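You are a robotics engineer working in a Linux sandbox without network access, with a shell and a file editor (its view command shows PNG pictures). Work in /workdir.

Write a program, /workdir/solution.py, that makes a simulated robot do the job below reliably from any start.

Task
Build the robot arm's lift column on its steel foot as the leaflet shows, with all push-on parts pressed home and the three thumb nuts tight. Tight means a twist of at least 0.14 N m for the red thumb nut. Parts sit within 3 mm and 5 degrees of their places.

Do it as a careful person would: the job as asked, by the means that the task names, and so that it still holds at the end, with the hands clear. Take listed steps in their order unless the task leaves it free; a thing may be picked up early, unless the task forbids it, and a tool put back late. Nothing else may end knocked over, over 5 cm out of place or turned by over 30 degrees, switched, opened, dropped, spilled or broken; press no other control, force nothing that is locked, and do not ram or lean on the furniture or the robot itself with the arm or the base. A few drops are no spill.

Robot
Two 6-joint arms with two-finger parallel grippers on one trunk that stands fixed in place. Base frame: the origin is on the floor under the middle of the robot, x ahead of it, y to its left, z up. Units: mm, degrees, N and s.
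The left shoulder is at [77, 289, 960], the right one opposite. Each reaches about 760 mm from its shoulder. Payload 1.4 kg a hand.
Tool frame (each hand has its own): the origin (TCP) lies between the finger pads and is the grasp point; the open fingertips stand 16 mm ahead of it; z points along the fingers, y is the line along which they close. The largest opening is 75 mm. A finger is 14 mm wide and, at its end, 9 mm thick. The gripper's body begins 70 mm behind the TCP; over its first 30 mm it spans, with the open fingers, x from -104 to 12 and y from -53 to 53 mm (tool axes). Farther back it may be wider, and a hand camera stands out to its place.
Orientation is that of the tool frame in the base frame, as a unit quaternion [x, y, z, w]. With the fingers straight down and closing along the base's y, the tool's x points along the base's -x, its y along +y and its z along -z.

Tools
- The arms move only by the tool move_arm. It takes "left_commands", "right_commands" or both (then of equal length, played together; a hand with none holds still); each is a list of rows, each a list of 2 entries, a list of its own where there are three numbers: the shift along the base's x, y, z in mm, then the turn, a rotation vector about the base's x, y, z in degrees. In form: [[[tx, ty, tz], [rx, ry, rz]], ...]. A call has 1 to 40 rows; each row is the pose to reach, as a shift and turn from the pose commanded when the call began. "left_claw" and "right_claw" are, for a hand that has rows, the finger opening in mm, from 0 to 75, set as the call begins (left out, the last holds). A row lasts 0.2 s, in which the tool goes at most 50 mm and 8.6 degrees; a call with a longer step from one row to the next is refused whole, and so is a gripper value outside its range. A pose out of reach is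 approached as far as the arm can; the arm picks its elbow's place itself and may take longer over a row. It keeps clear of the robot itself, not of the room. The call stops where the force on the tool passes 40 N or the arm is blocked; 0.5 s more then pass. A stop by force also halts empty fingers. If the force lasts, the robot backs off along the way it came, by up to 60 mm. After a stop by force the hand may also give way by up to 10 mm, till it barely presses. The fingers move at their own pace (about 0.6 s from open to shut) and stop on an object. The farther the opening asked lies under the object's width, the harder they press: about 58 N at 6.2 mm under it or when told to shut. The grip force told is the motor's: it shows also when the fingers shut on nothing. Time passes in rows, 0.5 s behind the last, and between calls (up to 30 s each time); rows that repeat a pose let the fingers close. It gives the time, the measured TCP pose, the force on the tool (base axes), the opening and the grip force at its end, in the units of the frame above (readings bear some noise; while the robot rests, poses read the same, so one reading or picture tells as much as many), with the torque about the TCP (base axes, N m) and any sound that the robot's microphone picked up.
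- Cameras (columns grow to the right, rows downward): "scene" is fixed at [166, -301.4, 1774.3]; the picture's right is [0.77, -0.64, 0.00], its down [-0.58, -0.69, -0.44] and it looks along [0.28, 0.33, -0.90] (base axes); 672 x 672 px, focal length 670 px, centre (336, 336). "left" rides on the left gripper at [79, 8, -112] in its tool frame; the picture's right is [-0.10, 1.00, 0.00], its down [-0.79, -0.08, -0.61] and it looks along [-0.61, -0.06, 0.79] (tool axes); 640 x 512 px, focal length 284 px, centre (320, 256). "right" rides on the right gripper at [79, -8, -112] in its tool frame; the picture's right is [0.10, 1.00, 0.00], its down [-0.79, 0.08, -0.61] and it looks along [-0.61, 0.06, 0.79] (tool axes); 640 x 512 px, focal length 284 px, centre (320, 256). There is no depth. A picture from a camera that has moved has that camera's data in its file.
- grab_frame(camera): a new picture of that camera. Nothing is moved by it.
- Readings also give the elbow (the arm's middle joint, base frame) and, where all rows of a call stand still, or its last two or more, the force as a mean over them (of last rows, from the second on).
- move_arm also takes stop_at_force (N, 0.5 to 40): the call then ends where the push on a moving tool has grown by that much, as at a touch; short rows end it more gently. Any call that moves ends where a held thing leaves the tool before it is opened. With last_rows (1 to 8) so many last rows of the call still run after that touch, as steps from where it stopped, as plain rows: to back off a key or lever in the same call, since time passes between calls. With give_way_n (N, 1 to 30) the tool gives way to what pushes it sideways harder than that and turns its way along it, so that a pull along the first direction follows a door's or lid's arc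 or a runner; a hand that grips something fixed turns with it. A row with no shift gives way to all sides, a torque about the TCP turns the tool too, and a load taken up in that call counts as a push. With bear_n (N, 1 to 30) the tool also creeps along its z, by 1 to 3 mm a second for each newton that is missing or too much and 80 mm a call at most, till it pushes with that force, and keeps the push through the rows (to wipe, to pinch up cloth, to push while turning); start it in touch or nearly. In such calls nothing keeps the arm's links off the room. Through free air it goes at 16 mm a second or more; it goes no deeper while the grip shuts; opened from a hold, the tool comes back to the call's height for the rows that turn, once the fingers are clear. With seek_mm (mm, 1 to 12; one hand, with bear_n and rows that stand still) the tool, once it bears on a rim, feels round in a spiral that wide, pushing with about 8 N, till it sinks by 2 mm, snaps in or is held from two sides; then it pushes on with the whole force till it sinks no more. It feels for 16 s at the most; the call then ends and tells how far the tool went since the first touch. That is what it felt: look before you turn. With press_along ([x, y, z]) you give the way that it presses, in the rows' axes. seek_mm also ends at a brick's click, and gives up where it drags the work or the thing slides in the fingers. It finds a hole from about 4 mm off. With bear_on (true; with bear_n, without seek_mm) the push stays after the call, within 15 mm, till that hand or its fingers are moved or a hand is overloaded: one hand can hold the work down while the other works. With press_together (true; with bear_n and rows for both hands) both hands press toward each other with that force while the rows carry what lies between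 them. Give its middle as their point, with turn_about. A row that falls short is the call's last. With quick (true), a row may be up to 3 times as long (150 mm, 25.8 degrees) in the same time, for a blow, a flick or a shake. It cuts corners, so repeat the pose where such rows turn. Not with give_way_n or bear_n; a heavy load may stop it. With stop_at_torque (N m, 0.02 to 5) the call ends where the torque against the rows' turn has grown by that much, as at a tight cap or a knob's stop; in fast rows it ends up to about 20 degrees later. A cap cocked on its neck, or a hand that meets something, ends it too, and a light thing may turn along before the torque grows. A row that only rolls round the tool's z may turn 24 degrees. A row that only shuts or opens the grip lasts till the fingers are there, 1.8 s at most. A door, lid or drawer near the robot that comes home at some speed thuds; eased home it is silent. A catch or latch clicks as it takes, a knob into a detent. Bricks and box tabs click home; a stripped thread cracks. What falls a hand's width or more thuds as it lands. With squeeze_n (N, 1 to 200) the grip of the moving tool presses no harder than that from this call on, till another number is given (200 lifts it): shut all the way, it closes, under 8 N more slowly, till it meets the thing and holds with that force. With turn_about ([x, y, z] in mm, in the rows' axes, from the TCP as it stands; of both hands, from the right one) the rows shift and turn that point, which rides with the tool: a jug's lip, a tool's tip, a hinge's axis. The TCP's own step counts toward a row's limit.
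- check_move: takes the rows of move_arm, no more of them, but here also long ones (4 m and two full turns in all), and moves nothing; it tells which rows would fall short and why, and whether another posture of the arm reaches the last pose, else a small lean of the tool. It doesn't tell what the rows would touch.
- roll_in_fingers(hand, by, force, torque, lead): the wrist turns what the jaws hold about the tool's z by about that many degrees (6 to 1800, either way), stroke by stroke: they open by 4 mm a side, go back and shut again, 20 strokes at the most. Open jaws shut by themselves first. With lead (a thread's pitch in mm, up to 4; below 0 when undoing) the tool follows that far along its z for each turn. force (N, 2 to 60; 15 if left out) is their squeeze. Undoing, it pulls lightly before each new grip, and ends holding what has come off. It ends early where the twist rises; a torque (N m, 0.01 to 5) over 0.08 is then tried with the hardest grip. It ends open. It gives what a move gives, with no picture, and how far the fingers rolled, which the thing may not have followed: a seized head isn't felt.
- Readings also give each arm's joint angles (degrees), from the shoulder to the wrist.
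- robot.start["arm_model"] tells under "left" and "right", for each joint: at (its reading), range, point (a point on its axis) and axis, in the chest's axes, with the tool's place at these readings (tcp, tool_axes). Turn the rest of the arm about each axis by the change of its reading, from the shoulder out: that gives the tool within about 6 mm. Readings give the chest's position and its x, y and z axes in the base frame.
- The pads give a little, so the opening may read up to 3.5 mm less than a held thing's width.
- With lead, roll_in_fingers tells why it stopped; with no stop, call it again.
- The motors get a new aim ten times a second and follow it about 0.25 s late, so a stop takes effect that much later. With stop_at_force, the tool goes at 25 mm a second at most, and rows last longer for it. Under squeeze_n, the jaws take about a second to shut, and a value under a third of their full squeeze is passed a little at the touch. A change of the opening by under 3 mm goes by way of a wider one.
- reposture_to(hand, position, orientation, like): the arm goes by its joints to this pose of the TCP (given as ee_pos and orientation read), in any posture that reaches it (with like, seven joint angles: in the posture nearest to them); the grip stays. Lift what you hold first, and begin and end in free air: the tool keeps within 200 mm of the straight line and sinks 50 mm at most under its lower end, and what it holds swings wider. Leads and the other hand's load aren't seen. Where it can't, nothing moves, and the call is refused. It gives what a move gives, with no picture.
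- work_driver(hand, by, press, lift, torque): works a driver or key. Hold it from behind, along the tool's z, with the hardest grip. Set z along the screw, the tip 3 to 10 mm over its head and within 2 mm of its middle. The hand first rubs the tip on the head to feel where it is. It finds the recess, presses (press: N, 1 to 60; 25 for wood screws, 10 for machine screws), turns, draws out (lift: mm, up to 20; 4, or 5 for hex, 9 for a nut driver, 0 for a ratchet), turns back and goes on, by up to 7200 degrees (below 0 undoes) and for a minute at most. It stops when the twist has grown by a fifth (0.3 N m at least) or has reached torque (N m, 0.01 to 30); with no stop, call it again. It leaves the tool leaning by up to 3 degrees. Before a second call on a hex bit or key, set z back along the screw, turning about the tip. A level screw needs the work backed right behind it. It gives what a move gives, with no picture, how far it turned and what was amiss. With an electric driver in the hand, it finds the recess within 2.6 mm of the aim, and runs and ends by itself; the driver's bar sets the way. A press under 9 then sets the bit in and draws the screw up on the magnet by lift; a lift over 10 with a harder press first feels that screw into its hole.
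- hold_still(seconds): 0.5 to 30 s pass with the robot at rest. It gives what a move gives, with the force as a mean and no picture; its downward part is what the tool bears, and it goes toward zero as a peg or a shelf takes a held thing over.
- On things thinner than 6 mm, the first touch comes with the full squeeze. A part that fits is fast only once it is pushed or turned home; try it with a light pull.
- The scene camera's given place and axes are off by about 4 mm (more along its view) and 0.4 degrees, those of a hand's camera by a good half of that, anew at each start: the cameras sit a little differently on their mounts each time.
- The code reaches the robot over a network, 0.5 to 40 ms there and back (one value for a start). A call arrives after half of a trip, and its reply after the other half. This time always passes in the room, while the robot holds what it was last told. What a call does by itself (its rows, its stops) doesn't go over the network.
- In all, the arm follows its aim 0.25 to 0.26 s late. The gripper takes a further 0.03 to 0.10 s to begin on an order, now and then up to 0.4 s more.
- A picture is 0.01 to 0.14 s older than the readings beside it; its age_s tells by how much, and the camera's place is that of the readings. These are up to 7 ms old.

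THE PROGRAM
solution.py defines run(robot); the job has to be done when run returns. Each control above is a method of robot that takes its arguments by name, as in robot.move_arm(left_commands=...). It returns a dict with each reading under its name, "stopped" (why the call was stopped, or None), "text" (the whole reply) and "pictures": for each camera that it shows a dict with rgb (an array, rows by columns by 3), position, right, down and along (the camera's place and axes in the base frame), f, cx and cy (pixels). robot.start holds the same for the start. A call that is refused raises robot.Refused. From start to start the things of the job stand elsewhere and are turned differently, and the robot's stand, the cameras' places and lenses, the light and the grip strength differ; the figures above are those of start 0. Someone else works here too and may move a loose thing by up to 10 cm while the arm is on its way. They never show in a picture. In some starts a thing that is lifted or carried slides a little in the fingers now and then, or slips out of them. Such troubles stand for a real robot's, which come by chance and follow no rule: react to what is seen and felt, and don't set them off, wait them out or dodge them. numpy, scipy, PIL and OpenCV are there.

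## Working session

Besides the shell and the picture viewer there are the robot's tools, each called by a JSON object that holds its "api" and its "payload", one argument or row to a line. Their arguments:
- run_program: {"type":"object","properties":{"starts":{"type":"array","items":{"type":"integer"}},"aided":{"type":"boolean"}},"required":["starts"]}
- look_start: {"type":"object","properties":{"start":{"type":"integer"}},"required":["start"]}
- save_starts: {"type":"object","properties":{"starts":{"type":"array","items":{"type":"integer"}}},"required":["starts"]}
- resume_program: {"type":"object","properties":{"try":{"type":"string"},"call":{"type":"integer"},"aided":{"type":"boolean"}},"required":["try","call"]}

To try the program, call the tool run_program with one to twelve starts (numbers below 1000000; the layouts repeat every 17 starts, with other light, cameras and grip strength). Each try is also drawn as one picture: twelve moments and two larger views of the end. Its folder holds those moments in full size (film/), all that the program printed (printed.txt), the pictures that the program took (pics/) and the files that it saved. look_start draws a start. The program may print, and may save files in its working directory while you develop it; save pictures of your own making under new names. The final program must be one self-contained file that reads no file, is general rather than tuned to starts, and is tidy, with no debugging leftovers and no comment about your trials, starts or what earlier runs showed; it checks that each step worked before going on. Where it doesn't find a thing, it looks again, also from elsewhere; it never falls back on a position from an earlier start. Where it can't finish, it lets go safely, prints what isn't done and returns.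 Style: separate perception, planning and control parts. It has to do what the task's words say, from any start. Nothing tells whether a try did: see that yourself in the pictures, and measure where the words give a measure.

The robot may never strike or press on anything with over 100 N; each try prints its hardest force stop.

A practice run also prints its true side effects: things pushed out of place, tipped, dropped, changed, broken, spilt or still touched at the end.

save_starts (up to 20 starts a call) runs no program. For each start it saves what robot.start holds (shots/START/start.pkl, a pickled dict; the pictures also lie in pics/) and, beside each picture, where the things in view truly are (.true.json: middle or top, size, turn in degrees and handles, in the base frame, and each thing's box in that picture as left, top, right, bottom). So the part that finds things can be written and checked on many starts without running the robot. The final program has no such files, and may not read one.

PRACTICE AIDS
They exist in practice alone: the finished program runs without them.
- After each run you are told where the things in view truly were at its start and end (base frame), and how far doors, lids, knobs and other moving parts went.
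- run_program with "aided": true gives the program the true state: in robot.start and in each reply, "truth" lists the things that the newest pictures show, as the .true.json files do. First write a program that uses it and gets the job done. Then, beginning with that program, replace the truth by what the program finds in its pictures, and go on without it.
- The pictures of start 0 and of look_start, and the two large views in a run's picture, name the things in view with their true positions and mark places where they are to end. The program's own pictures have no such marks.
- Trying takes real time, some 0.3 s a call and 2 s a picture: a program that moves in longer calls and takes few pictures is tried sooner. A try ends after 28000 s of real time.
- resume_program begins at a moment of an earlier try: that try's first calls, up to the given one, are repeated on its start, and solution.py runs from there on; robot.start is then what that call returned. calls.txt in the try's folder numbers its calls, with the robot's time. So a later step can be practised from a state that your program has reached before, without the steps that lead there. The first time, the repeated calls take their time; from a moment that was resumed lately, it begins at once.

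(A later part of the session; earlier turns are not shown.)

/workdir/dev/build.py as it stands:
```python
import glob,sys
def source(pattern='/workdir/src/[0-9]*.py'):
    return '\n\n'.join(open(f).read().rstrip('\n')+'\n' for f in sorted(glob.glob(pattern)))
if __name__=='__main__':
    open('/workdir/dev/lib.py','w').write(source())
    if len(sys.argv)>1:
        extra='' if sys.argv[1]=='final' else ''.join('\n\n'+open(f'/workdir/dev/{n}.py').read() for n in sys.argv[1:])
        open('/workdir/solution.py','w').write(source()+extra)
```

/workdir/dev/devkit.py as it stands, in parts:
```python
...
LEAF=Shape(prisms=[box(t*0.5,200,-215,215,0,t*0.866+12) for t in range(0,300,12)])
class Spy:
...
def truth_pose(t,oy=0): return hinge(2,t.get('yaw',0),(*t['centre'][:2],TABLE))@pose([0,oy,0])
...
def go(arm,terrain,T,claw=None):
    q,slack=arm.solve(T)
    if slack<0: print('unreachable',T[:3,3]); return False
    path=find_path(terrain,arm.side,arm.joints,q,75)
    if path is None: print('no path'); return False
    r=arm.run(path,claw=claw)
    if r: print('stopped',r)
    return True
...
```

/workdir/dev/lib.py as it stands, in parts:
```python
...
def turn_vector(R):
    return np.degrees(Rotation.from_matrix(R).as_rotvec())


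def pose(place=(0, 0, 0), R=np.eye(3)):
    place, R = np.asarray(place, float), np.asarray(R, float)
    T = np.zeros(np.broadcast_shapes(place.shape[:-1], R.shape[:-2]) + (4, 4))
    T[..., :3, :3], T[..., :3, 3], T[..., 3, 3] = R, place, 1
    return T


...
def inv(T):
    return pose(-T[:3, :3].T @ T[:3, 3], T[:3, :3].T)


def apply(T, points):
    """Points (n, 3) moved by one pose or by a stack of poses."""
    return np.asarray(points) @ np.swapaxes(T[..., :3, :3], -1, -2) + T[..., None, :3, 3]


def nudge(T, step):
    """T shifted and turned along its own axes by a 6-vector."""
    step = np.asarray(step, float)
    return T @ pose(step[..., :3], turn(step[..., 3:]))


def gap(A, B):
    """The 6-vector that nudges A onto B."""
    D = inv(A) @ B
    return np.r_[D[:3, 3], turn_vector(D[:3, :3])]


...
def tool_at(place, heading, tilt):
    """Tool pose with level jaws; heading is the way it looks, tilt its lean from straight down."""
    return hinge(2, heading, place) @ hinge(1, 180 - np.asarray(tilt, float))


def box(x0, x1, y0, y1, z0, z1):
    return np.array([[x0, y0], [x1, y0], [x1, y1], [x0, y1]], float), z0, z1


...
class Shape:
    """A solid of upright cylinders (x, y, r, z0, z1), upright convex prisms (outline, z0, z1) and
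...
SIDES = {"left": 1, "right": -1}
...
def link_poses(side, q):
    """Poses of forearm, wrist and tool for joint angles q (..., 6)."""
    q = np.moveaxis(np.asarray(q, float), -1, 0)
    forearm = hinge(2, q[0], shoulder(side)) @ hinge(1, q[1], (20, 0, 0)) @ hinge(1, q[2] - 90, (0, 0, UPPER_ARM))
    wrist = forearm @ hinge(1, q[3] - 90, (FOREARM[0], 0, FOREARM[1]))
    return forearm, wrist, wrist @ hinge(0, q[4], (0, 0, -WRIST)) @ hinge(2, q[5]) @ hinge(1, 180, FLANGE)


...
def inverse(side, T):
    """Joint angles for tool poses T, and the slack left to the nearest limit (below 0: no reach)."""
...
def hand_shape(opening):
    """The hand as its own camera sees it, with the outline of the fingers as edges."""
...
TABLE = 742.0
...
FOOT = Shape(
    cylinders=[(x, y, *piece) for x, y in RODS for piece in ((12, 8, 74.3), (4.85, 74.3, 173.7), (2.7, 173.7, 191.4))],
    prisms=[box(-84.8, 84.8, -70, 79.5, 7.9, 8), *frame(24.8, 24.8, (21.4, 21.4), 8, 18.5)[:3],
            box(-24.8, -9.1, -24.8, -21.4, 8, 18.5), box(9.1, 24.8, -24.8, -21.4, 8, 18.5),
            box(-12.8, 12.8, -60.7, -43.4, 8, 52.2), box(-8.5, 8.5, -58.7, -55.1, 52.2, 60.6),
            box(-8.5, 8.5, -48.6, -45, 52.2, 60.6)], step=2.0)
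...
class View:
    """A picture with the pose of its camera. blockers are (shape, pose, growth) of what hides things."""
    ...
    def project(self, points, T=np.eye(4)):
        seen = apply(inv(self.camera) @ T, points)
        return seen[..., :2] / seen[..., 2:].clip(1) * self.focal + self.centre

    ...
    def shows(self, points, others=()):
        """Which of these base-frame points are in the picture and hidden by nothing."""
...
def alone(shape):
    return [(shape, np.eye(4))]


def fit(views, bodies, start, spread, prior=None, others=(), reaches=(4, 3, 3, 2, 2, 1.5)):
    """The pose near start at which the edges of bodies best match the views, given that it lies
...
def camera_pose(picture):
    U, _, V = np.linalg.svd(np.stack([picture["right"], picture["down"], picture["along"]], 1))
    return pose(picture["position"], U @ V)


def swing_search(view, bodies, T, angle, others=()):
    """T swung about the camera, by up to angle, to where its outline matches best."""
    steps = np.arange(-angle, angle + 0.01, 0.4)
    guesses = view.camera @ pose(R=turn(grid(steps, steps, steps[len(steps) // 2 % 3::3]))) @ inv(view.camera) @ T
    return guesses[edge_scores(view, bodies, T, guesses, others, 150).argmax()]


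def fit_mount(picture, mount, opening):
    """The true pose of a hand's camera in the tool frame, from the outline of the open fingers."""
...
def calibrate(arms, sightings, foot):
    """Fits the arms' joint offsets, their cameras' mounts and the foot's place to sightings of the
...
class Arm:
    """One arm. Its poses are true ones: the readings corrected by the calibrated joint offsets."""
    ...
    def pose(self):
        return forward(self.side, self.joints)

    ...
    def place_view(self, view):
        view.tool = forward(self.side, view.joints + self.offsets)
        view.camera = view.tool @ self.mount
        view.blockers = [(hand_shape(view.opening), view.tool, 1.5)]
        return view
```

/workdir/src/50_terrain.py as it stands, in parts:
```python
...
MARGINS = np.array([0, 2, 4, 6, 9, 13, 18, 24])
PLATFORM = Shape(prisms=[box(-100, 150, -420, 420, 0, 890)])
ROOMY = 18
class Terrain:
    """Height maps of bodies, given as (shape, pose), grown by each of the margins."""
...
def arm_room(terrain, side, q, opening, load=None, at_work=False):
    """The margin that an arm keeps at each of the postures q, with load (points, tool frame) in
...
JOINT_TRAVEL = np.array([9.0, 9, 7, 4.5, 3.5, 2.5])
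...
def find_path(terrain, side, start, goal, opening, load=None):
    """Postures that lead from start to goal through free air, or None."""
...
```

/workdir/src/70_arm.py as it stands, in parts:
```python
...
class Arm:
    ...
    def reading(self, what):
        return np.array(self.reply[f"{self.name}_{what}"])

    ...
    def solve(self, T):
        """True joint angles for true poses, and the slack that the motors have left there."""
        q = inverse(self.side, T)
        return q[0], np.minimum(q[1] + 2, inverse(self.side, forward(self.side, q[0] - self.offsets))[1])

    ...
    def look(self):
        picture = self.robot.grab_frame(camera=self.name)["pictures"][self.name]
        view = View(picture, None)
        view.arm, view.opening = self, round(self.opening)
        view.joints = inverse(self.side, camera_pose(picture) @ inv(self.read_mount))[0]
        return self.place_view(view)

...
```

View /workdir/tmp/a.png

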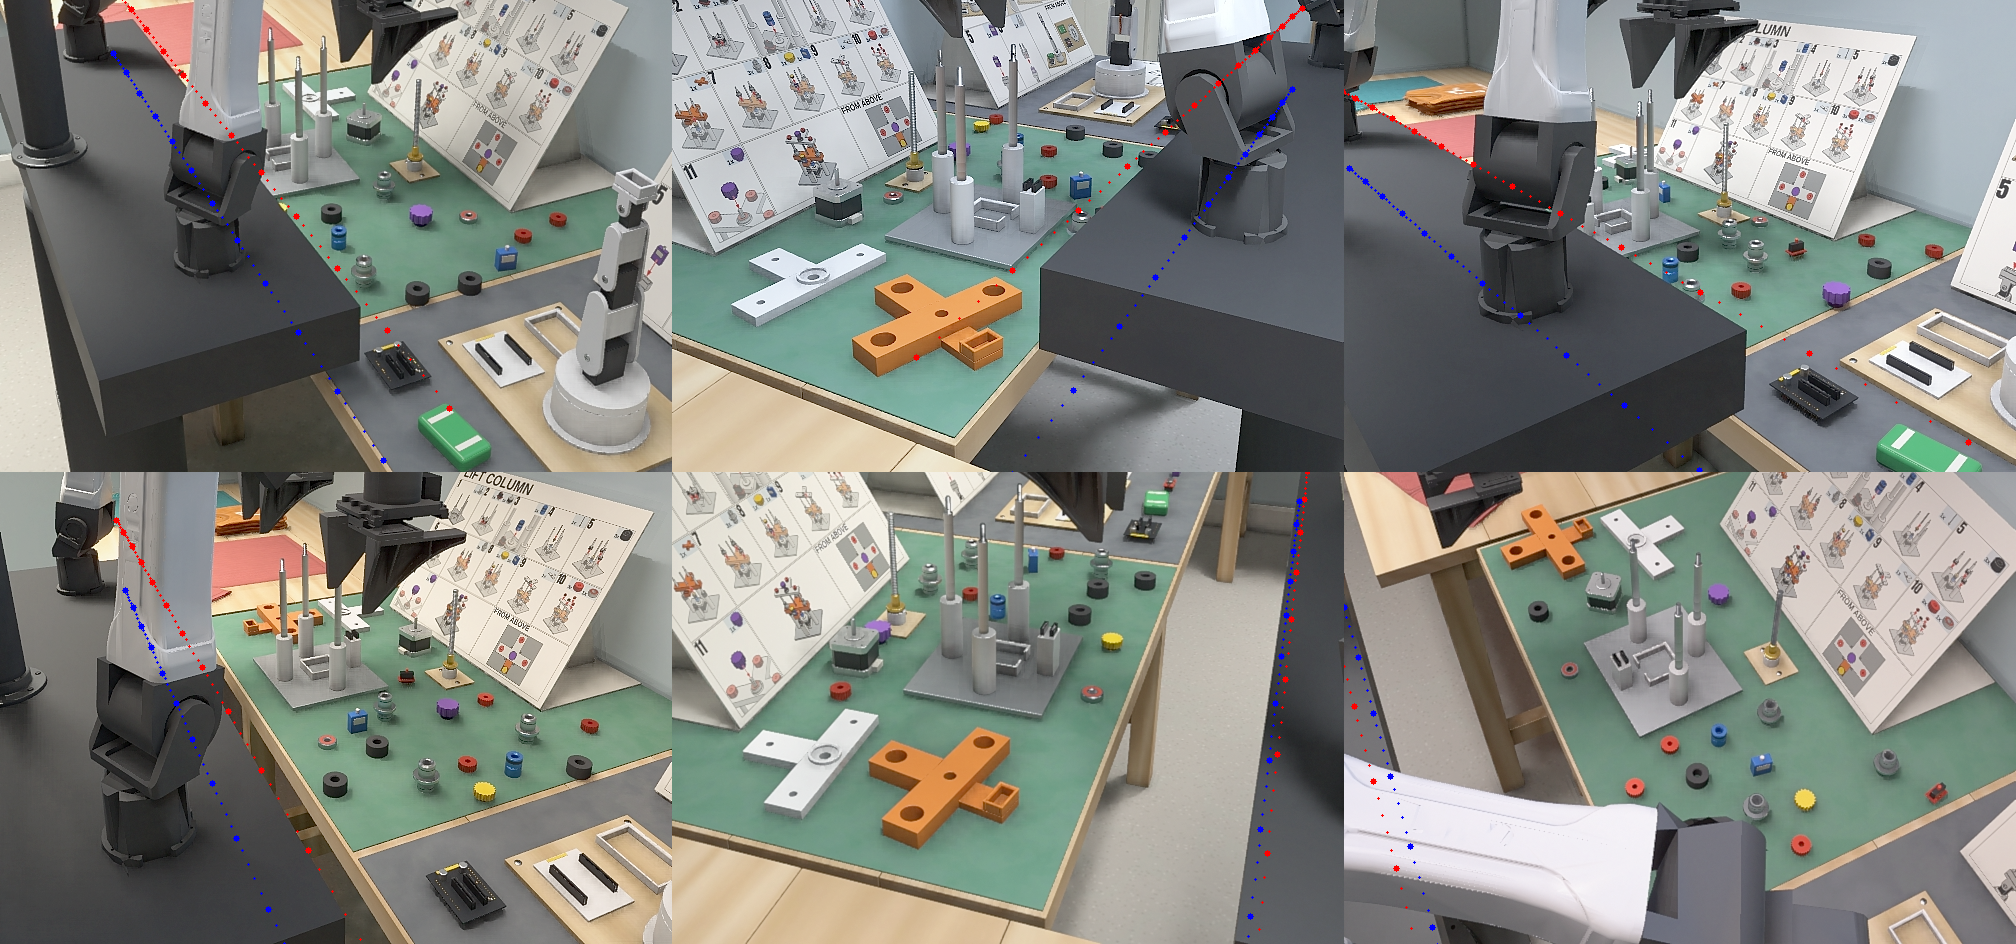

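```bash
cd /workdir/dev; cat > t3.py <<'E'
from lib import *
exec(open('devkit.py').read())
def tri(obs):
    V=[]
    for s,u in obs:
        p=pickle.load(open(f'../shots/{s}/start.pkl','rb'))['pictures']['scene']; V.append((View(p,camera_pose(p)),np.array(u)))
    r=least_squares(lambda X:np.concatenate([v.project([X])[0]-u for v,u in V]),[150,-400,860.]); return r.x,r.fun
print(tri([(3,(360,508)),(10,(401,531)),(12,(345,646))]))
# calibration on the older logs
class A: pass
for s in (1,4,13):
    L=pickle.load(open(f'../runs/003_start{s}/log.pkl','rb')); d=pickle.load(open(f'../shots/{s}/start.pkl','rb'))
    R=type('R',(),{'start':d}); arms=[Arm(R,h) for h in SIDES]; S=[]
    foot=truth_pose([t for t in L[0]['truth'] if t['name']=='column foot'][0],-5)
    for a in arms:
        Ms=[inv(pose(l['st'][a.name+'_ee_pos'],Rotation.from_quat(l['st'][a.name+'_orientation']).as_matrix()))@camera_pose(l['pic']) for l in L if l['cam']==a.name]
        G=np.array([gap(Ms[0],m) for m in Ms]); a.read_mount=nudge(Ms[0],G.mean(0)); print('mount',a.read_mount[:3,3],G.std(0))
        for l in L:
            if l['tag']!='foot' or l['cam']!=a.name: continue
            v=View(l['pic'],None); v.arm=a; v.opening=75; v.joints=inverse(a.side,camera_pose(l['pic'])@inv(a.read_mount))[0]; a.place_view(v)
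            f=fit([v],alone(FOOT),swing_search(v,alone(FOOT),foot,6),[30,30,30,10,10,10],reaches=(8,6,6,4,4,3,3,2,2,1.5))
            if f.quality>0.5: S.append((v,inv(v.camera)@f.pose,f.information))
    f2,res=calibrate(arms,S,foot); print(s,len(S),'foot',gap(foot,f2),res.std(0))
    for a in arms: print(a.offsets,gap(a.first_mount,a.mount))
    print(np.array([np.r_[gap(f2,v.arm.place_view(v).camera@seen),v.joints] for v,seen,_ in S]))
E
python t3.py | cut -c1-150 | head -60
```

```text
(array([ 152.13, -447.15,  877.15]), array([ 1.87, -0.66,  4.54,  4.17, -4.88, -4.06]))
mount [  80.03    7.88 -111.12] [0.23 0.15 0.26 0.04 0.06 0.03]
mount [  79.17   -8.   -111.94] [0.28 0.24 0.15 0.05 0.04 0.04]
1 20 foot [-0.62  4.27  0.    0.    0.    0.24] [0.61 0.84 0.66 1.2  1.75 2.23]
[-0.3   0.05  0.36 -0.63  2.15  3.27] [-0.51  0.11 -1.26  0.05  0.    0.11]
[ 0.81  0.34 -0.14 -0.26 -2.72 -3.85] [ 0.06  0.97 -0.94  0.07  0.04  0.02]
[[ -0.82  -2.25  -0.52  -0.22   0.15  -0.47 -47.12  18.37  83.27  78.45   0.03   0.12]
 [  0.52  -0.14  -0.11   0.02  -0.05  -0.19 -47.37  17.35  85.11  62.66   0.12   0.3 ]
 [  0.1    1.19  -0.31   0.03  -0.09   0.19 -47.26  21.67  80.52  53.06  -0.04   0.1 ]
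 [  1.     0.12   0.47   0.12  -0.17   0.11 -50.57  19.58  85.4   49.34  15.91  29.42]
 [ -0.21   0.58   0.23   0.13   0.13   0.53 -44.05  19.12  86.03  48.86 -15.85 -29.61]
 [  1.51  -0.94   1.01  -0.    -0.1    0.36 -47.43  21.5   85.21  38.66   0.06   0.04]
 [ -1.03   0.99   0.05  -0.01   0.02   0.07 -47.29  18.92  84.76  66.44  11.36  48.62]
 [  0.7   -0.9   -0.4   -0.13  -0.11  -0.23 -47.38  18.91  84.79  66.63 -11.16 -48.99]
 [  0.24  -0.26  -0.08  -0.07   0.05   0.15 -47.26  -4.67 113.47  41.64  -0.16  -0.06]
 [ -1.19  -0.3   -0.5   -0.18   0.23  -0.01 -47.21   8.6   94.3   67.17   0.09  -0.23]
 [  1.07  -1.44   0.06  -0.16  -0.05   0.23  44.13  12.5   90.5   76.99   0.14  -0.12]
 [ -0.25  -0.42  -0.05   0.     0.02   0.12  44.36  12.11  91.43  61.58  -0.01  -0.38]
 [ -0.16   1.39  -0.35   0.15   0.05  -0.15  44.27  16.    88.25  50.82  -0.03  -0.08]
 [ -0.3    0.21  -0.11   0.14  -0.47  -0.39  40.75  14.14  92.55  47.56  16.    29.73]
 [ -0.54  -0.12   0.35   0.     0.04  -0.03  47.51  14.02  92.76  47.33 -15.67 -29.71]
 [ -0.2    1.02   0.24   0.01   0.09  -0.47  44.27  16.1   92.46  36.62  -0.47  -0.06]
 [ -0.75  -1.18   0.03  -0.08   0.11   0.22  43.97  13.4   91.95  64.63  11.3   49.08]
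 [ -0.11  -0.59  -0.3    0.02  -0.09   0.21  44.38  13.46  91.72  64.82 -11.48 -48.87]
 [  0.02   0.64   0.52  -0.19   0.13  -0.28  44.18 -10.12 118.34  41.95  -0.15   0.09]
 [  0.39  -0.76  -0.42  -0.24  -0.02   0.05  44.21   3.45 100.19  66.27   0.03   0.15]]
mount [  79.85    7.51 -111.07] [0.31 0.16 0.29 0.06 0.09 0.03]
mount [  79.26   -7.44 -111.96] [0.2  0.26 0.21 0.06 0.04 0.04]
4 20 foot [ 5.27  8.7   0.    0.    0.   -0.  ] [0.73 0.81 0.7  1.27 0.99 2.02]
[-0.74  0.69 -0.73 -1.48  2.1   4.08] [-0.93  0.85 -0.35  0.15 -0.02  0.16]
[ 0.11 -0.04  0.16 -1.33 -2.13  2.4 ] [ 0.1   0.7  -0.82 -0.    0.13  0.06]
[[ -0.49  -2.25  -0.36   0.13   0.06  -0.41 -48.67  21.09  79.63  79.44  -0.12   0.2 ]
 [ -0.2   -0.13   0.18   0.02  -0.01  -0.06 -48.69  20.13  81.14  63.77  -0.07   0.15]
 [  0.62   0.5   -0.11   0.04  -0.04  -0.05 -48.77  24.34  76.75  54.21   0.04   0.45]
 [  1.13   0.16   0.83   0.07  -0.16   0.1  -51.72  21.88  82.61  49.72  15.57  29.37]
 [ -0.32   0.86   0.02  -0.06   0.05   0.25 -45.64  21.97  82.11  49.9  -15.6  -29.15]
 [  1.72   0.15   0.6    0.04  -0.13   0.14 -48.59  23.85  81.85  39.32  -0.23  -0.2 ]
 [ -1.32   0.53  -0.97  -0.05  -0.01   0.18 -48.92  21.55  81.27  67.46  11.36  49.08]
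 [  0.91  -1.23  -0.53  -0.26  -0.18  -0.5  -48.57  21.53  81.14  67.25 -11.57 -48.87]
 [ -0.08   0.55   0.65   0.18  -0.03   0.55 -48.75  -2.38 111.6   40.95   0.14   0.  ]
 [ -1.46  -0.43  -0.3    0.05   0.29  -0.02 -48.8   11.1   91.37  67.52   0.24  -0.03]
 [  0.99  -2.19  -0.28  -0.1   -0.2    0.36  42.62  10.63  92.9   76.4   -0.    -0.  ]
 [ -0.26  -0.14   0.12   0.07  -0.01   0.17  42.78   9.75  94.43  60.96  -0.27  -0.17]
 [ -0.4    1.4   -0.44   0.09   0.01  -0.11  42.66  13.71  91.23  50.26  -0.26  -0.43]
 [ -0.19   0.51   0.29   0.03   0.13  -0.12  39.11  11.82  95.59  46.83  15.62  29.71]
 [ -0.64  -0.19   0.53   0.03   0.07  -0.19  46.11  11.69  95.59  46.74 -15.98 -29.71]
 [ -0.39   0.59   0.51  -0.06   0.06  -0.6   42.68  13.88  95.29  36.01  -0.34  -0.19]
 [ -1.28  -0.89   0.27  -0.02   0.13   0.32  42.58  11.25  94.65  64.07  11.22  48.95]
 [  0.33  -0.29  -0.52  -0.03  -0.     0.    42.69  10.95  94.96  63.99 -11.42 -48.84]
 [  0.3    0.42  -0.16  -0.14  -0.04  -0.22  42.63 -12.44 120.04  42.61  -0.21  -0.27]
 [  0.63  -0.58  -0.37  -0.08  -0.03   0.03  42.68   0.9  102.74  66.06  -0.06   0.13]]
mount [  79.59    7.86 -111.1 ] [0.27 0.23 0.23 0.05 0.06 0.04]
mount [  79.88   -7.84 -112.14] [0.21 0.2  0.11 0.06 0.06 0.02]
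13 12 foot [ 5.45 -6.08  0.    0.    0.   -1.26] [0.71 0.73 0.74 0.56 0.91 0.64]
[-0.74 -0.36  0.33  0.89 -0.26  2.28] [ 0.31  0.01  0.2   0.19 -0.06 -0.14]
[-1.99  0.34  0.71  4.07  0.96  0.6 ] [-0.08 -0.04  0.01  0.01  0.    0.02]
[[ -0.79  -2.28  -0.43  -0.31   0.13  -0.1  -24.62  -5.8  110.    75.89  -0.2    0.18]
 [  0.5   -0.24  -0.4   -0.06  -0.04  -0.05 -24.71  -6.8  111.15  60.82  -0.05   0.15]
 [  0.88   0.36  -0.03   0.08  -0.1   -0.11 -24.71  -3.1  109.54  48.66   0.06   0.15]
 [ -0.13   0.3    0.85   0.07   0.03   0.07 -29.11  -4.64 113.01  46.02  16.04  30.5 ]
```

```bash
cd /workdir/src; python - <<'E'
import re
s=open('50_terrain.py').read()
s=s.replace("PLATFORM = Shape(prisms=[box(-100, 150, -420, 420, 0, 890)])","PLATFORM = Shape([(65, y, 62, 0, 1010) for y in (-300, 300)], [box(-100, 152, -452, 452, 0, 880)])")
open('50_terrain.py','w').write(s)
s=open('70_arm.py').read()
s=s.replace("""        view.joints = inverse(self.side, camera_pose(picture) @ inv(self.read_mount))[0]
""","""        view.joints = inverse(self.side, camera_pose(picture) @ inv(self.read_mount))[0]
""")
open('70_arm.py','w').write(s)
E
cd ../dev; cat > exp2.py <<'E'
def run(robot):
    sys.stdout=open('log.txt','w',buffering=1); robot=Spy(robot)
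    arms=[Arm(robot,h) for h in SIDES]
    tr={t['name']:t for t in robot.start['truth']}
    foot=truth_pose(tr['column foot'],-5); sp=tr['threaded spindle']['centre']
    terrain=Terrain([(FOOT,foot),(LEAF,pose([sp[0]+66,sp[1]+60,TABLE])),(Shape([(0,0,15,0,150)]),truth_pose(tr['threaded spindle'])),
        (Shape(prisms=[box(0,900,-700,700,0,62),box(0,900,-790,sp[1]-300,0,235)]),pose([0,0,TABLE]))])
    park=lambda a: go(a,terrain,tool_at([270,470*a.side,1020],39*a.side,10))
    rng=np.random.default_rng(int(sp[0]+sp[1])); log=[]
    park(arms[1])
    for a in arms:
        poses=[]
        while len(poses)<34:
            p=rng.uniform([220,-120,840],[620,380,1020])*[1,a.side,1]; hd=np.degrees(np.arctan2(*(foot[:2,3]-p[:2])[::-1]))+rng.uniform(-35,35)
            T=tool_at(p,hd,rng.uniform(-12,50)); q,sl=a.solve(T)
            if sl<4: continue
            v=View(robot.start['pictures'][a.name],T@a.mount,[(hand_shape(75),T,1.5)]); P=apply(foot,FOOT.points[::10])
            if v.shows(P).mean()<0.75 or np.linalg.norm(v.camera[:3,3]-foot[:3,3]-[0,0,80])>370 or arm_room(terrain,a.side,q,75)[0]<24: continue
            poses.append(T)
        while poses:
            k=np.argmin([np.linalg.norm((a.solve(T)[0]-a.joints)*JOINT_TRAVEL) for T in poses]); T=poses.pop(k); q0=a.joints
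            path=find_path(terrain,a.side,a.joints,a.solve(T)[0],75)
            if path is None: continue
            r=a.run(path)
            if r: print('stopped',r,T[:3,3])
            v=a.look(); log.append(dict(hand=a.name,pic=robot.last['pictures'][a.name],read=a.read_pose,aim=a.aim,path=np.vstack([q0,path]),force=a.reading('contact_force'),truth=robot.last['truth']))
        park(a)
    pickle.dump(dict(log=log,start=robot.start),open('log.pkl','wb'))
E
python build.py devkit exp2
```

```text
(no output)
```

{"api": "run_program", "payload": {
  "starts": [0,5,9,11,3,2],
  "aided": true
}}

```text
start 0: the program ran to its end; ended at 123 s after 139 calls; force stops 0; side effects: none; picture: runs/006_start0/film.png
truly, at the start (base frame, mm): column foot middle [466.0, 6.0, 838.0], turned -88.0 degrees; stepper motor middle [588.0, -143.0, 772.0], turned -139.0 degrees; orange carriage middle [417.0, 242.0, 751.0], turned -90.0 degrees; blue micro servo middle [602.0, -253.0, 758.0], turned -34.0 degrees; white top plate middle [565.0, 267.0, 749.0], turned 76.0 degrees; red-sealed ball bearing middle [564.0, -203.0, 746.0], turned 175.0 degrees; black bump stop middle [322.0, -51.0, 750.0], turned -122.0 degrees; flanged rod bearing middle [477.0, -120.0, 760.0], turned -152.0 degrees; black bump stop middle [420.0, -154.0, 750.0], turned 142.0 degrees; flanged rod bearing middle [366.0, -204.0, 760.0], turned 5.0 degrees; black bump stop middle [547.0, -290.0, 750.0], turned 106.0 degrees; flanged rod bearing middle [326.0, 20.0, 760.0], turned -108.0 degrees; blue shaft coupler middle [335.0, 110.0, 754.0], turned -172.0 degrees; threaded spindle middle [593.0, -45.0, 815.0], turned -90.0 degrees; limit switch module middle [520.0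, -187.0, 755.0], turned 90.0 degrees; yellow pinion middle [432.0, -272.0, 749.0], turned 13.0 degrees
truly, at the end (base frame, mm): column foot middle [466.0, 6.0, 838.0], turned -88.0 degrees; stepper motor middle [588.0, -143.0, 772.0], turned -139.0 degrees; orange carriage middle [417.0, 242.0, 751.0], turned -90.0 degrees; blue micro servo middle [602.0, -253.0, 758.0], turned -34.0 degrees; white top plate middle [565.0, 267.0, 749.0], turned 76.0 degrees; red-sealed ball bearing middle [564.0, -203.0, 746.0], turned 175.0 degrees; black bump stop middle [322.0, -51.0, 750.0], turned -122.0 degrees; flanged rod bearing middle [477.0, -120.0, 760.0], turned -152.0 degrees; black bump stop middle [420.0, -154.0, 750.0], turned 142.0 degrees; flanged rod bearing middle [366.0, -204.0, 760.0], turned 5.0 degrees; black bump stop middle [547.0, -290.0, 750.0], turned 106.0 degrees; flanged rod bearing middle [326.0, 20.0, 760.0], turned -108.0 degrees; blue shaft coupler middle [335.0, 110.0, 754.0], turned -172.0 degrees; threaded spindle middle [593.0, -45.0, 815.0], turned -90.0 degrees; limit switch module middle [520.0, -187.0, 755.0], turned 90.0 degrees; yellow pinion middle [432.0, -272.0, 749.0], turned 13.0 degrees

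start 5: the program ran to its end; ended at 128 s after 139 calls; force stops 0; side effects: none; picture: runs/006_start5/film.png
truly, at the start (base frame, mm): column foot middle [378.0, -66.0, 838.0], turned 94.0 degrees; stepper motor middle [418.0, -280.0, 772.0], turned 159.0 degrees; orange carriage middle [347.0, 179.0, 751.0], turned 110.0 degrees; blue micro servo middle [488.0, -244.0, 758.0], turned -156.0 degrees; white top plate middle [519.0, 185.0, 749.0], turned -90.0 degrees; red-sealed ball bearing middle [468.0, -194.0, 746.0], turned -81.0 degrees; black bump stop middle [357.0, -355.0, 750.0], turned -6.0 degrees; flanged rod bearing middle [367.0, 52.0, 760.0], turned 176.0 degrees; black bump stop middle [547.0, -197.0, 750.0], turned 130.0 degrees; flanged rod bearing middle [550.0, -343.0, 760.0], turned -107.0 degrees; black bump stop middle [283.0, -368.0, 750.0], turned 167.0 degrees; flanged rod bearing middle [466.0, -343.0, 760.0], turned 85.0 degrees; blue shaft coupler middle [298.0, -240.0, 754.0], turned 13.0 degrees; threaded spindle middle [543.0, -95.0, 815.0], turned -90.0 degrees; limit switch module middle [357.0, -282.0, 755.0], turned 83.0 degrees; yellow pinion middle [519.0, -292.0, 749.0], turned 58.0 degrees
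truly, at the end (base frame, mm): column foot middle [378.0, -66.0, 838.0], turned 94.0 degrees; stepper motor middle [418.0, -280.0, 772.0], turned 159.0 degrees; orange carriage middle [347.0, 179.0, 751.0], turned 110.0 degrees; blue micro servo middle [488.0, -244.0, 758.0], turned -156.0 degrees; white top plate middle [519.0, 185.0, 749.0], turned -90.0 degrees; red-sealed ball bearing middle [468.0, -194.0, 746.0], turned -81.0 degrees; black bump stop middle [357.0, -355.0, 750.0], turned -6.0 degrees; flanged rod bearing middle [367.0, 52.0, 760.0], turned 176.0 degrees; black bump stop middle [547.0, -197.0, 750.0], turned 130.0 degrees; flanged rod bearing middle [550.0, -343.0, 760.0], turned -107.0 degrees; black bump stop middle [283.0, -368.0, 750.0], turned 167.0 degrees; flanged rod bearing middle [466.0, -343.0, 760.0], turned 85.0 degrees; blue shaft coupler middle [298.0, -240.0, 754.0], turned 13.0 degrees; threaded spindle middle [543.0, -95.0, 815.0], turned -90.0 degrees; limit switch module middle [357.0, -282.0, 755.0], turned 83.0 degrees; yellow pinion middle [519.0, -292.0, 749.0], turned 58.0 degrees

start 9: the program ran to its end; ended at 60 s after 69 calls; force stops 0; side effects: none; picture: runs/006_start9/film.png
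truly, at the start (base frame, mm): column foot middle [353.0, 174.0, 838.0], turned -89.0 degrees; stepper motor middle [503.0, 236.0, 772.0], turned -97.0 degrees; orange carriage middle [287.0, 376.0, 751.0], turned -110.0 degrees; blue micro servo middle [291.0, 52.0, 758.0], turned -130.0 degrees; white top plate middle [456.0, 364.0, 749.0], turned -100.0 degrees; red-sealed ball bearing middle [482.0, 168.0, 746.0], turned -2.0 degrees; black bump stop middle [253.0, -91.0, 750.0], turned 172.0 degrees; black bump stop middle [384.0, -150.0, 750.0], turned -87.0 degrees; flanged rod bearing middle [397.0, 36.0, 760.0], turned 45.0 degrees; black bump stop middle [310.0, -107.0, 750.0], turned 37.0 degrees; flanged rod bearing middle [240.0, 172.0, 760.0], turned -175.0 degrees; blue shaft coupler middle [432.0, -55.0, 754.0], turned -87.0 degrees; threaded spindle middle [493.0, 105.0, 815.0], turned -90.0 degrees; limit switch module middle [235.0, 123.0, 755.0], turned 144.0 degrees; yellow pinion middle [520.0, -110.0, 749.0], turned 176.0 degrees; purple hand wheel middle [487.0, 8.0, 752.0], turned -60.0 degrees
truly, at the end (base frame, mm): column foot middle [353.0, 174.0, 838.0], turned -89.0 degrees; stepper motor middle [503.0, 236.0, 772.0], turned -97.0 degrees; orange carriage middle [287.0, 376.0, 751.0], turned -110.0 degrees; blue micro servo middle [291.0, 52.0, 758.0], turned -130.0 degrees; white top plate middle [456.0, 364.0, 749.0], turned -100.0 degrees; red-sealed ball bearing middle [482.0, 168.0, 746.0], turned -2.0 degrees; black bump stop middle [253.0, -91.0, 750.0], turned 172.0 degrees; flanged rod bearing middle [617.0, -100.0, 760.0], turned 57.0 degrees; black bump stop middle [384.0, -150.0, 750.0], turned -87.0 degrees;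 flanged rod bearing middle [397.0, 36.0, 760.0], turned 45.0 degrees; black bump stop middle [310.0, -107.0, 750.0], turned 37.0 degrees; flanged rod bearing middle [240.0, 172.0, 760.0], turned -175.0 degrees; blue shaft coupler middle [432.0, -55.0, 754.0], turned -87.0 degrees; threaded spindle middle [493.0, 105.0, 815.0], turned -90.0 degrees; limit switch module middle [235.0, 123.0, 755.0], turned 144.0 degrees; yellow pinion middle [520.0, -110.0, 749.0], turned 176.0 degrees

start 11: the program ran to its end; ended at 127 s after 139 calls; force stops 0; side effects: none; picture: runs/006_start11/film.png
truly, at the start (base frame, mm): column foot middle [348.0, 39.0, 838.0], turned 12.0 degrees; stepper motor middle [498.0, 67.0, 772.0], turned -71.0 degrees; orange carriage middle [277.0, 264.0, 751.0], turned 52.0 degrees; blue micro servo middle [663.0, -196.0, 758.0], turned 74.0 degrees; white top plate middle [474.0, 252.0, 749.0], turned -95.0 degrees; red-sealed ball bearing middle [317.0, -156.0, 746.0], turned -158.0 degrees; black bump stop middle [402.0, -260.0, 750.0], turned 167.0 degrees; flanged rod bearing middle [215.0, 97.0, 760.0], turned -171.0 degrees; black bump stop middle [232.0, -119.0, 750.0], turned 149.0 degrees; flanged rod bearing middle [485.0, -80.0, 760.0], turned 123.0 degrees; black bump stop middle [528.0, -140.0, 750.0], turned 85.0 degrees; flanged rod bearing middle [320.0, -216.0, 760.0], turned -57.0 degrees; blue shaft coupler middle [467.0, -169.0, 754.0], turned -40.0 degrees; threaded spindle middle [493.0, 5.0, 815.0], turned -90.0 degrees; limit switch module middle [247.0, -195.0, 755.0], turned -41.0 degrees; yellow pinion middle [579.0, -148.0, 749.0], turned -172.0 degrees
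truly, at the end (base frame, mm): column foot middle [348.0, 39.0, 838.0], turned 12.0 degrees; stepper motor middle [498.0, 67.0, 772.0], turned -71.0 degrees; orange carriage middle [277.0, 264.0, 751.0], turned 52.0 degrees; blue micro servo middle [663.0, -196.0, 758.0], turned 74.0 degrees; white top plate middle [474.0, 252.0, 749.0], turned -95.0 degrees; red-sealed ball bearing middle [317.0, -156.0, 746.0], turned -158.0 degrees; black bump stop middle [402.0, -260.0, 750.0], turned 167.0 degrees; flanged rod bearing middle [215.0, 97.0, 760.0], turned -171.0 degrees; black bump stop middle [232.0, -119.0, 750.0], turned 149.0 degrees; flanged rod bearing middle [485.0, -80.0, 760.0], turned 123.0 degrees; black bump stop middle [528.0, -140.0, 750.0], turned 85.0 degrees; flanged rod bearing middle [320.0, -216.0, 760.0], turned -57.0 degrees; blue shaft coupler middle [467.0, -169.0, 754.0], turned -40.0 degrees; limit switch module middle [247.0, -195.0, 755.0], turned -41.0 degrees; yellow pinion middle [579.0, -148.0, 749.0], turned -172.0 degrees; purple hand wheel middle [375.0, -160.0, 752.0], turned 6.0 degrees

start 3: the program ran to its end; ended at 122 s after 139 calls; force stops 0; side effects: none; picture: runs/006_start3/film.png
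truly, at the start (base frame, mm): column foot middle [286.0, 44.0, 838.0], turned -93.0 degrees; stepper motor middle [426.0, 81.0, 772.0], turned 123.0 degrees; orange carriage middle [239.0, 251.0, 751.0], turned 102.0 degrees; blue micro servo middle [424.0, -302.0, 758.0], turned -12.0 degrees; white top plate middle [426.0, 227.0, 749.0], turned -90.0 degrees; red-sealed ball bearing middle [442.0, -190.0, 746.0], turned 120.0 degrees; black bump stop middle [362.0, -320.0, 750.0], turned 137.0 degrees; flanged rod bearing middle [197.0, -275.0, 760.0], turned -63.0 degrees; black bump stop middle [280.0, -114.0, 750.0], turned 11.0 degrees; flanged rod bearing middle [254.0, -260.0, 760.0], turned -12.0 degrees; black bump stop middle [297.0, -312.0, 750.0], turned -37.0 degrees; flanged rod bearing middle [369.0, -91.0, 760.0], turned 91.0 degrees; blue shaft coupler middle [261.0, -177.0, 754.0], turned -107.0 degrees; threaded spindle middle [443.0, -45.0, 815.0], turned -90.0 degrees; limit switch module middle [178.0, -225.0, 755.0], turned -12.0 degrees; yellow pinion middle [219.0, -79.0, 749.0], turned 128.0 degrees
truly, at the end (base frame, mm): column foot middle [286.0, 44.0, 838.0], turned -93.0 degrees; stepper motor middle [426.0, 81.0, 772.0], turned 123.0 degrees; orange carriage middle [239.0, 251.0, 751.0], turned 102.0 degrees; blue micro servo middle [424.0, -302.0, 758.0], turned -12.0 degrees; white top plate middle [426.0, 227.0, 749.0], turned -90.0 degrees; red-sealed ball bearing middle [442.0, -190.0, 746.0], turned 120.0 degrees; black bump stop middle [362.0, -320.0, 750.0], turned 137.0 degrees; flanged rod bearing middle [197.0, -275.0, 760.0], turned -63.0 degrees; black bump stop middle [280.0, -114.0, 750.0], turned 11.0 degrees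; flanged rod bearing middle [254.0, -260.0, 760.0], turned -12.0 degrees; black bump stop middle [297.0, -312.0, 750.0], turned -37.0 degrees; flanged rod bearing middle [369.0, -91.0, 760.0], turned 91.0 degrees; blue shaft coupler middle [261.0, -177.0, 754.0], turned -107.0 degrees; threaded spindle middle [443.0, -45.0, 815.0], turned -90.0 degrees; limit switch module middle [178.0, -225.0, 755.0], turned -12.0 degrees; yellow pinion middle [219.0, -79.0, 749.0], turned 128.0 degrees

start 2: the program ran to its end; ended at 61 s after 69 calls; force stops 0; side effects: none; picture: runs/006_start2/film.png
truly, at the start (base frame, mm): column foot middle [507.0, 9.0, 838.0], turned -87.0 degrees; stepper motor middle [486.0, 155.0, 772.0], turned 140.0 degrees; orange carriage middle [449.0, 294.0, 751.0], turned 95.0 degrees; blue micro servo middle [551.0, -182.0, 758.0], turned 171.0 degrees; white top plate middle [599.0, 243.0, 749.0], turned -81.0 degrees; red-sealed ball bearing middle [395.0, 56.0, 746.0], turned -62.0 degrees; black bump stop middle [391.0, 170.0, 750.0], turned -98.0 degrees; flanged rod bearing middle [595.0, -123.0, 760.0], turned -180.0 degrees; black bump stop middle [476.0, -160.0, 750.0], turned -55.0 degrees; flanged rod bearing middle [685.0, -246.0, 760.0], turned 136.0 degrees; black bump stop middle [395.0, -253.0, 750.0], turned -73.0 degrees; flanged rod bearing middle [516.0, -230.0, 760.0], turned -5.0 degrees; blue shaft coupler middle [524.0, -123.0, 754.0], turned 38.0 degrees; threaded spindle middle [643.0, -45.0, 815.0], turned -90.0 degrees; limit switch module middle [719.0, -301.0, 755.0], turned 12.0 degrees; yellow pinion middle [575.0, -242.0, 749.0], turned 180.0 degrees
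truly, at the end (base frame, mm): column foot middle [507.0, 9.0, 838.0], turned -87.0 degrees; stepper motor middle [486.0, 155.0, 772.0], turned 140.0 degrees; orange carriage middle [449.0, 294.0, 751.0], turned 95.0 degrees; blue micro servo middle [551.0, -182.0, 758.0], turned 171.0 degrees; white top plate middle [599.0, 243.0, 749.0], turned -81.0 degrees; red-sealed ball bearing middle [395.0, 56.0, 746.0], turned -62.0 degrees; black bump stop middle [391.0, 170.0, 750.0], turned -98.0 degrees; flanged rod bearing middle [595.0, -123.0, 760.0], turned -180.0 degrees; black bump stop middle [476.0, -160.0, 750.0], turned -55.0 degrees; flanged rod bearing middle [685.0, -246.0, 760.0], turned 136.0 degrees; black bump stop middle [395.0, -253.0, 750.0], turned -73.0 degrees; flanged rod bearing middle [516.0, -230.0, 760.0], turned -5.0 degrees; blue shaft coupler middle [524.0, -123.0, 754.0], turned 38.0 degrees; threaded spindle middle [643.0, -45.0, 815.0], turned -90.0 degrees; limit switch module middle [719.0, -301.0, 755.0], turned 12.0 degrees; yellow pinion middle [575.0, -242.0, 749.0], turned 180.0 degrees
```

```bash
cd /workdir/runs; cat 006*/log.txt; du -sh 006*; df -h /workdir | tail -1
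```

```text
no path
no path
no path
no path
100M	006_start0
102M	006_start11
55M	006_start2
102M	006_start3
101M	006_start5
55M	006_start9
/dev/vda        252G  2.3G   79G   3% /
```

```bash
cd /workdir/dev; cat > load6.py <<'E'
from lib import *
import os
exec(open('devkit.py').read())
def load(s,run='006'):
    D=pickle.load(open(f'../runs/{run}_start{s}/log.pkl','rb')); L=D['log']
    R=type('R',(),{'start':D['start']}); arms=[Arm(R,h) for h in SIDES]; V=[]
    foot=truth_pose([t for t in D['start']['truth'] if t['name']=='column foot'][0],-5)
    for a in arms:
        M=[l for l in L if l['hand']==a.name]
        if not M: continue
        Ms=[inv(l['read'])@camera_pose(l['pic']) for l in M]
        a.read_mount=nudge(Ms[0],np.mean([gap(Ms[0],m) for m in Ms],0))
        G=[gap(a.read_mount,fit_mount(l['pic'],a.read_mount,75)[0]) for l in M[::4]]; a.mount=a.first_mount=nudge(a.read_mount,np.median(G,0)); a.mstd=np.std(G,0)
        for l in M:
            v=View(l['pic'],None); v.arm=a; v.opening=75; v.joints=inverse(a.side,camera_pose(l['pic'])@inv(a.read_mount))[0]; a.place_view(v); v.log=l; V.append(v)
    return arms,foot,V
def forget(v):
    for k in ('smooth','edge_maps'): v.__dict__.pop(k,None)
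if __name__=='__main__':
  out={}
  for s in (0,5,9,11,3,2):
    arms,foot,V=load(s); S=[]
    for v in V[::3]:
        f=fit([v],alone(FOOT),swing_search(v,alone(FOOT),foot,6),[30,30,30,10,10,10],reaches=(8,6,6,4,4,3,3,2,2,1.5)); forget(v)
        if f.quality>0.5: S.append((v,inv(v.camera)@f.pose,f.information))
    f2,res=calibrate(arms,S,foot); print(s,len(S),'foot',gap(foot,f2),res.std(0),arms[0].mstd); rows=[]
    for v in V:
        v.arm.place_view(v); f=fit([v],alone(FOOT),swing_search(v,alone(FOOT),f2,1.2),[5,5,5,2,2,2],prior=f2); forget(v)
        rows.append(dict(side=v.arm.side,q=v.joints,seen=inv(v.camera)@f.pose,info=f.information,quality=f.quality,mount=v.arm.first_mount,path=v.log['path'],aim=v.log['aim'],read=v.log['read']))
    print(np.round([r['quality'] for r in rows],2)); out[s]=(foot,rows)
  pickle.dump(out,open('../tmp/sight6.pkl','wb'))
E
time python load6.py | cut -c1-200
cat > t4.py <<'E'
from lib import *
exec(open('devkit.py').read())
import matplotlib
E
python -c "import matplotlib" 
```

```text
0 20 foot [-7.39  9.18  0.    0.    0.    0.58] [0.96 0.83 1.18 1.65 1.71 1.01] [0.08 0.14 0.18 0.04 0.04 0.04]
[0.55 0.65 0.61 0.57 0.65 0.64 0.69 0.67 0.54 0.51 0.44 0.48 0.43 0.44 0.53 0.52 0.47 0.5  0.48 0.44 0.42 0.47 0.5  0.54 0.5  0.46 0.59 0.52 0.47 0.48 0.55 0.58 0.56 0.58 0.63 0.57 0.66
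 0.63 0.6  0.57 0.65 0.69 0.69 0.64 0.65 0.64 0.66 0.64 0.65 0.64 0.54 0.51 0.48 0.46 0.6  0.61 0.66 0.56 0.61 0.57 0.59 0.58 0.59 0.58 0.58 0.55 0.59 0.56]
5 21 foot [ 1.05 -0.31  0.    0.    0.    0.11] [0.88 0.94 1.54 1.08 2.63 1.27] [0.05 0.09 0.08 0.02 0.02 0.03]
[0.76 0.74 0.81 0.77 0.72 0.76 0.69 0.68 0.74 0.68 0.7  0.7  0.7  0.69 0.7  0.69 0.71 0.7  0.74 0.73 0.67 0.65 0.7  0.7  0.72 0.77 0.77 0.75 0.7  0.75 0.72 0.73 0.72 0.7  0.57 0.57 0.55
 0.56 0.62 0.68 0.62 0.56 0.61 0.6  0.54 0.54 0.57 0.61 0.62 0.59 0.62 0.63 0.52 0.48 0.48 0.49 0.48 0.49 0.46 0.59 0.57 0.58 0.61 0.69 0.66 0.66 0.57 0.62]
9 12 foot [ -6.77 -11.32   0.     0.     0.     0.72] [1.06 1.33 1.27 0.99 1.25 0.95] [0.14 0.18 0.17 0.01 0.05 0.04]
[0.69 0.62 0.66 0.62 0.62 0.58 0.58 0.61 0.62 0.62 0.74 0.68 0.68 0.52 0.64 0.63 0.66 0.57 0.58 0.61 0.56 0.56 0.73 0.71 0.69 0.67 0.71 0.8  0.75 0.73 0.72 0.75 0.7  0.71]
11 23 foot [-3.2  -4.88  0.    0.    0.   -0.97] [0.95 1.04 1.41 2.29 1.55 1.97] [0.1  0.14 0.07 0.04 0.04 0.04]
[0.77 0.8  0.8  0.81 0.81 0.76 0.72 0.68 0.68 0.65 0.61 0.62 0.69 0.63 0.63 0.59 0.62 0.64 0.61 0.63 0.68 0.7  0.69 0.77 0.64 0.64 0.67 0.68 0.61 0.55 0.56 0.59 0.63 0.57 0.86 0.88 0.83
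 0.85 0.84 0.8  0.88 0.86 0.87 0.87 0.9  0.84 0.86 0.87 0.81 0.78 0.82 0.75 0.84 0.85 0.84 0.85 0.87 0.84 0.87 0.86 0.88 0.88 0.87 0.82 0.76 0.82 0.88 0.87]
3 23 foot [-2.55 -4.7   0.    0.    0.    0.71] [1.49 1.36 1.32 1.44 1.19 1.23] [0.08 0.1  0.19 0.03 0.03 0.03]
[0.78 0.81 0.77 0.82 0.81 0.8  0.81 0.76 0.73 0.74 0.73 0.69 0.65 0.68 0.69 0.63 0.66 0.77 0.73 0.78 0.8  0.73 0.78 0.73 0.69 0.76 0.64 0.7  0.69 0.65 0.77 0.86 0.83 0.8  0.83 0.85 0.87
 0.9  0.85 0.84 0.83 0.85 0.86 0.81 0.81 0.79 0.82 0.84 0.82 0.83 0.81 0.83 0.83 0.81 0.8  0.82 0.82 0.79 0.83 0.83 0.85 0.8  0.85 0.79 0.83 0.79 0.79 0.8 ]
2 12 foot [-2.33  1.2   0.    0.    0.   -0.12] [0.56 0.89 1.24 1.17 1.15 1.01] [0.1  0.1  0.22 0.04 0.05 0.03]
[0.57 0.63 0.66 0.63 0.67 0.69 0.71 0.67 0.74 0.71 0.67 0.62 0.64 0.68 0.63 0.58 0.58 0.62 0.62 0.61 0.64 0.6  0.69 0.58 0.63 0.65 0.73 0.69 0.72 0.77 0.76 0.72 0.71 0.59]
real	3m5.957s
user	3m0.992s
sys	0m4.376s
Traceback (most recent call last):
  File "<string>", line 1, in <module>
    import matplotlib
ModuleNotFoundError: No module named 'matplotlib'
```

```bash
cd /workdir/dev; cat > t4.py <<'E'
from lib import *
exec(open('devkit.py').read())
D=pickle.load(open('../tmp/sight6.pkl','rb'))
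def height(side,q):
    f,w,t=link_poses(side,q)
    el=f[...,2,3]
    return 0.8*apply(t,[[-32,0,-105]])[...,0,2]+0.45*apply(w,[[25,0,-55]])[...,0,2]+1.0*apply(f,[[140,0,50]])[...,0,2]+0.8*el
def torque(side,q):
    return np.stack([-(height(side,q+d*0.01)-height(side,q-d*0.01))/np.radians(0.02)*9.81e-3 for d in np.eye(6)],-1)
def play(path,b=0.3):
    p=np.zeros(6)
    for d in np.diff(path,axis=0): p=np.clip(p-d/b,-1,1)
    return p
def gaps(A,B):
    Dm=np.linalg.inv(A)@B; return np.c_[Dm[:,:3,3],turn_vector(Dm[:,:3,:3])]
def build(s,side):
    foot,rows=D[s]; rows=[r for r in rows if r['side']==side]
    if not rows: return None
    q=np.array([r['q'] for r in rows]); seen=np.array([r['seen'] for r in rows]); tau=torque(side,q); pl=np.array([play(r['path']) for r in rows])
    tool=foot@np.linalg.inv(seen)@inv(rows[0]['mount'])
    return q,tau,pl,tool,rows[0]['mount']
if __name__=='__main__':
  for s in D:
    for side in (1,-1):
        b=build(s,side)
        if b is None: continue
        q,tau,pl,tool,mount=b; dq=inverse(side,tool)[0]-q
        print(s,side,'mean',dq.mean(0),'std',dq.std(0))
        co=[];rs=[]
        for i in range(6):
            A=np.c_[np.ones(len(q)),pl[:,i]] if i==0 else np.c_[np.ones(len(q)),tau[:,i],pl[:,i]]
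            c=np.linalg.lstsq(A,dq[:,i],rcond=None)[0]; co.append(c[1:]); rs.append((dq[:,i]-A@c).std())
        print('    ',*co,np.array(rs))
  print(tau.min(0),tau.max(0))
E
python t4.py
```

```text
0 1 mean [-0.32 -0.71  0.94 -0.59  0.51  2.27] std [0.35 0.72 1.12 0.82 0.37 0.4 ]
     [0.11] [-0.12 -0.05] [-0.01  0.23] [ 0.95 -0.16] [ 0.38 -0.06] [117.18  -0.02] [0.33 0.69 1.1  0.78 0.37 0.4 ]
0 -1 mean [ 1.58 -2.82  3.09 -3.27 -1.45 -3.12] std [0.52 0.78 1.81 1.44 0.37 0.54]
     [0.08] [-0.08  0.18] [-3.97  0.62] [ 3.29 -0.02] [0.21 0.14] [-19.83  -0.1 ] [0.52 0.73 1.44 1.17 0.34 0.53]
5 1 mean [-0.22  0.31  0.02  0.44  1.26  1.2 ] std [0.45 0.4  0.55 0.7  0.49 0.38]
     [0.22] [-0.08 -0.  ] [-0.63  0.17] [1.11 0.12] [-0.17 -0.02] [496.61   0.03] [0.4  0.37 0.53 0.62 0.49 0.34]
5 -1 mean [ 1.36 -0.23  0.13 -0.65 -2.22  1.25] std [0.2  0.42 0.43 0.44 0.25 0.24]
     [0.] [ 0.04 -0.06] [0.34 0.04] [ 0.36 -0.01] [-0.04  0.01] [-310.55    0.  ] [0.2  0.41 0.42 0.43 0.25 0.23]
9 1 mean [-0.81  2.16 -1.52  1.77  1.99 -0.44] std [1.35 0.39 0.88 1.12 0.25 1.58]
     [0.48] [0.05 0.13] [ 2.77 -0.31] [-4.01  0.01] [-0.24  0.1 ] [1368.28    0.34] [1.26 0.38 0.71 0.96 0.23 1.51]
11 1 mean [-2.04 -0.18 -0.18 -0.26  4.42  2.12] std [0.37 0.36 0.5  0.54 0.43 0.3 ]
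     [0.12] [0.06 0.14] [-0.5   0.19] [1.04 0.11] [0.11 0.2 ] [155.36   0.07] [0.35 0.32 0.46 0.44 0.37 0.29]
11 -1 mean [-0.18  1.42 -1.31  1.8  -2.23 -0.66] std [0.26 0.27 0.61 0.55 0.17 0.38]
     [0.12] [0.05 0.07] [1.08 0.04] [-0.74  0.29] [-0.1   0.03] [-398.12    0.11] [0.23 0.25 0.53 0.44 0.17 0.36]
3 1 mean [ 0.87  1.76 -1.19  1.96  0.17  0.86] std [0.58 0.34 0.6  0.51 0.22 0.65]
     [0.1] [0.   0.06] [ 1.34 -0.04] [-1.25 -0.02] [-0.76  0.09] [-370.76   -0.05] [0.57 0.33 0.57 0.47 0.2  0.64]
3 -1 mean [ 0.63  0.24  0.27 -0.06 -2.23  0.85] std [0.16 0.25 0.22 0.34 0.23 0.3 ]
     [0.09] [0.03 0.02] [0.21 0.06] [0.9  0.06] [-0.97  0.08] [-68.28   0.16] [0.13 0.24 0.21 0.25 0.22 0.26]
2 1 mean [-0.41  0.13 -0.18  0.15  0.58 -1.9 ] std [0.23 0.39 0.52 0.41 0.24 0.23]
     [0.12] [0.11 0.16] [0.63 0.11] [-0.35  0.11] [-0.31  0.11] [288.17   0.01] [0.19 0.33 0.48 0.39 0.22 0.22]
[-0.    4.86  4.24  0.07 -0.28 -0.  ] [-0.   10.85  5.33  0.99  0.27  0.  ]
```

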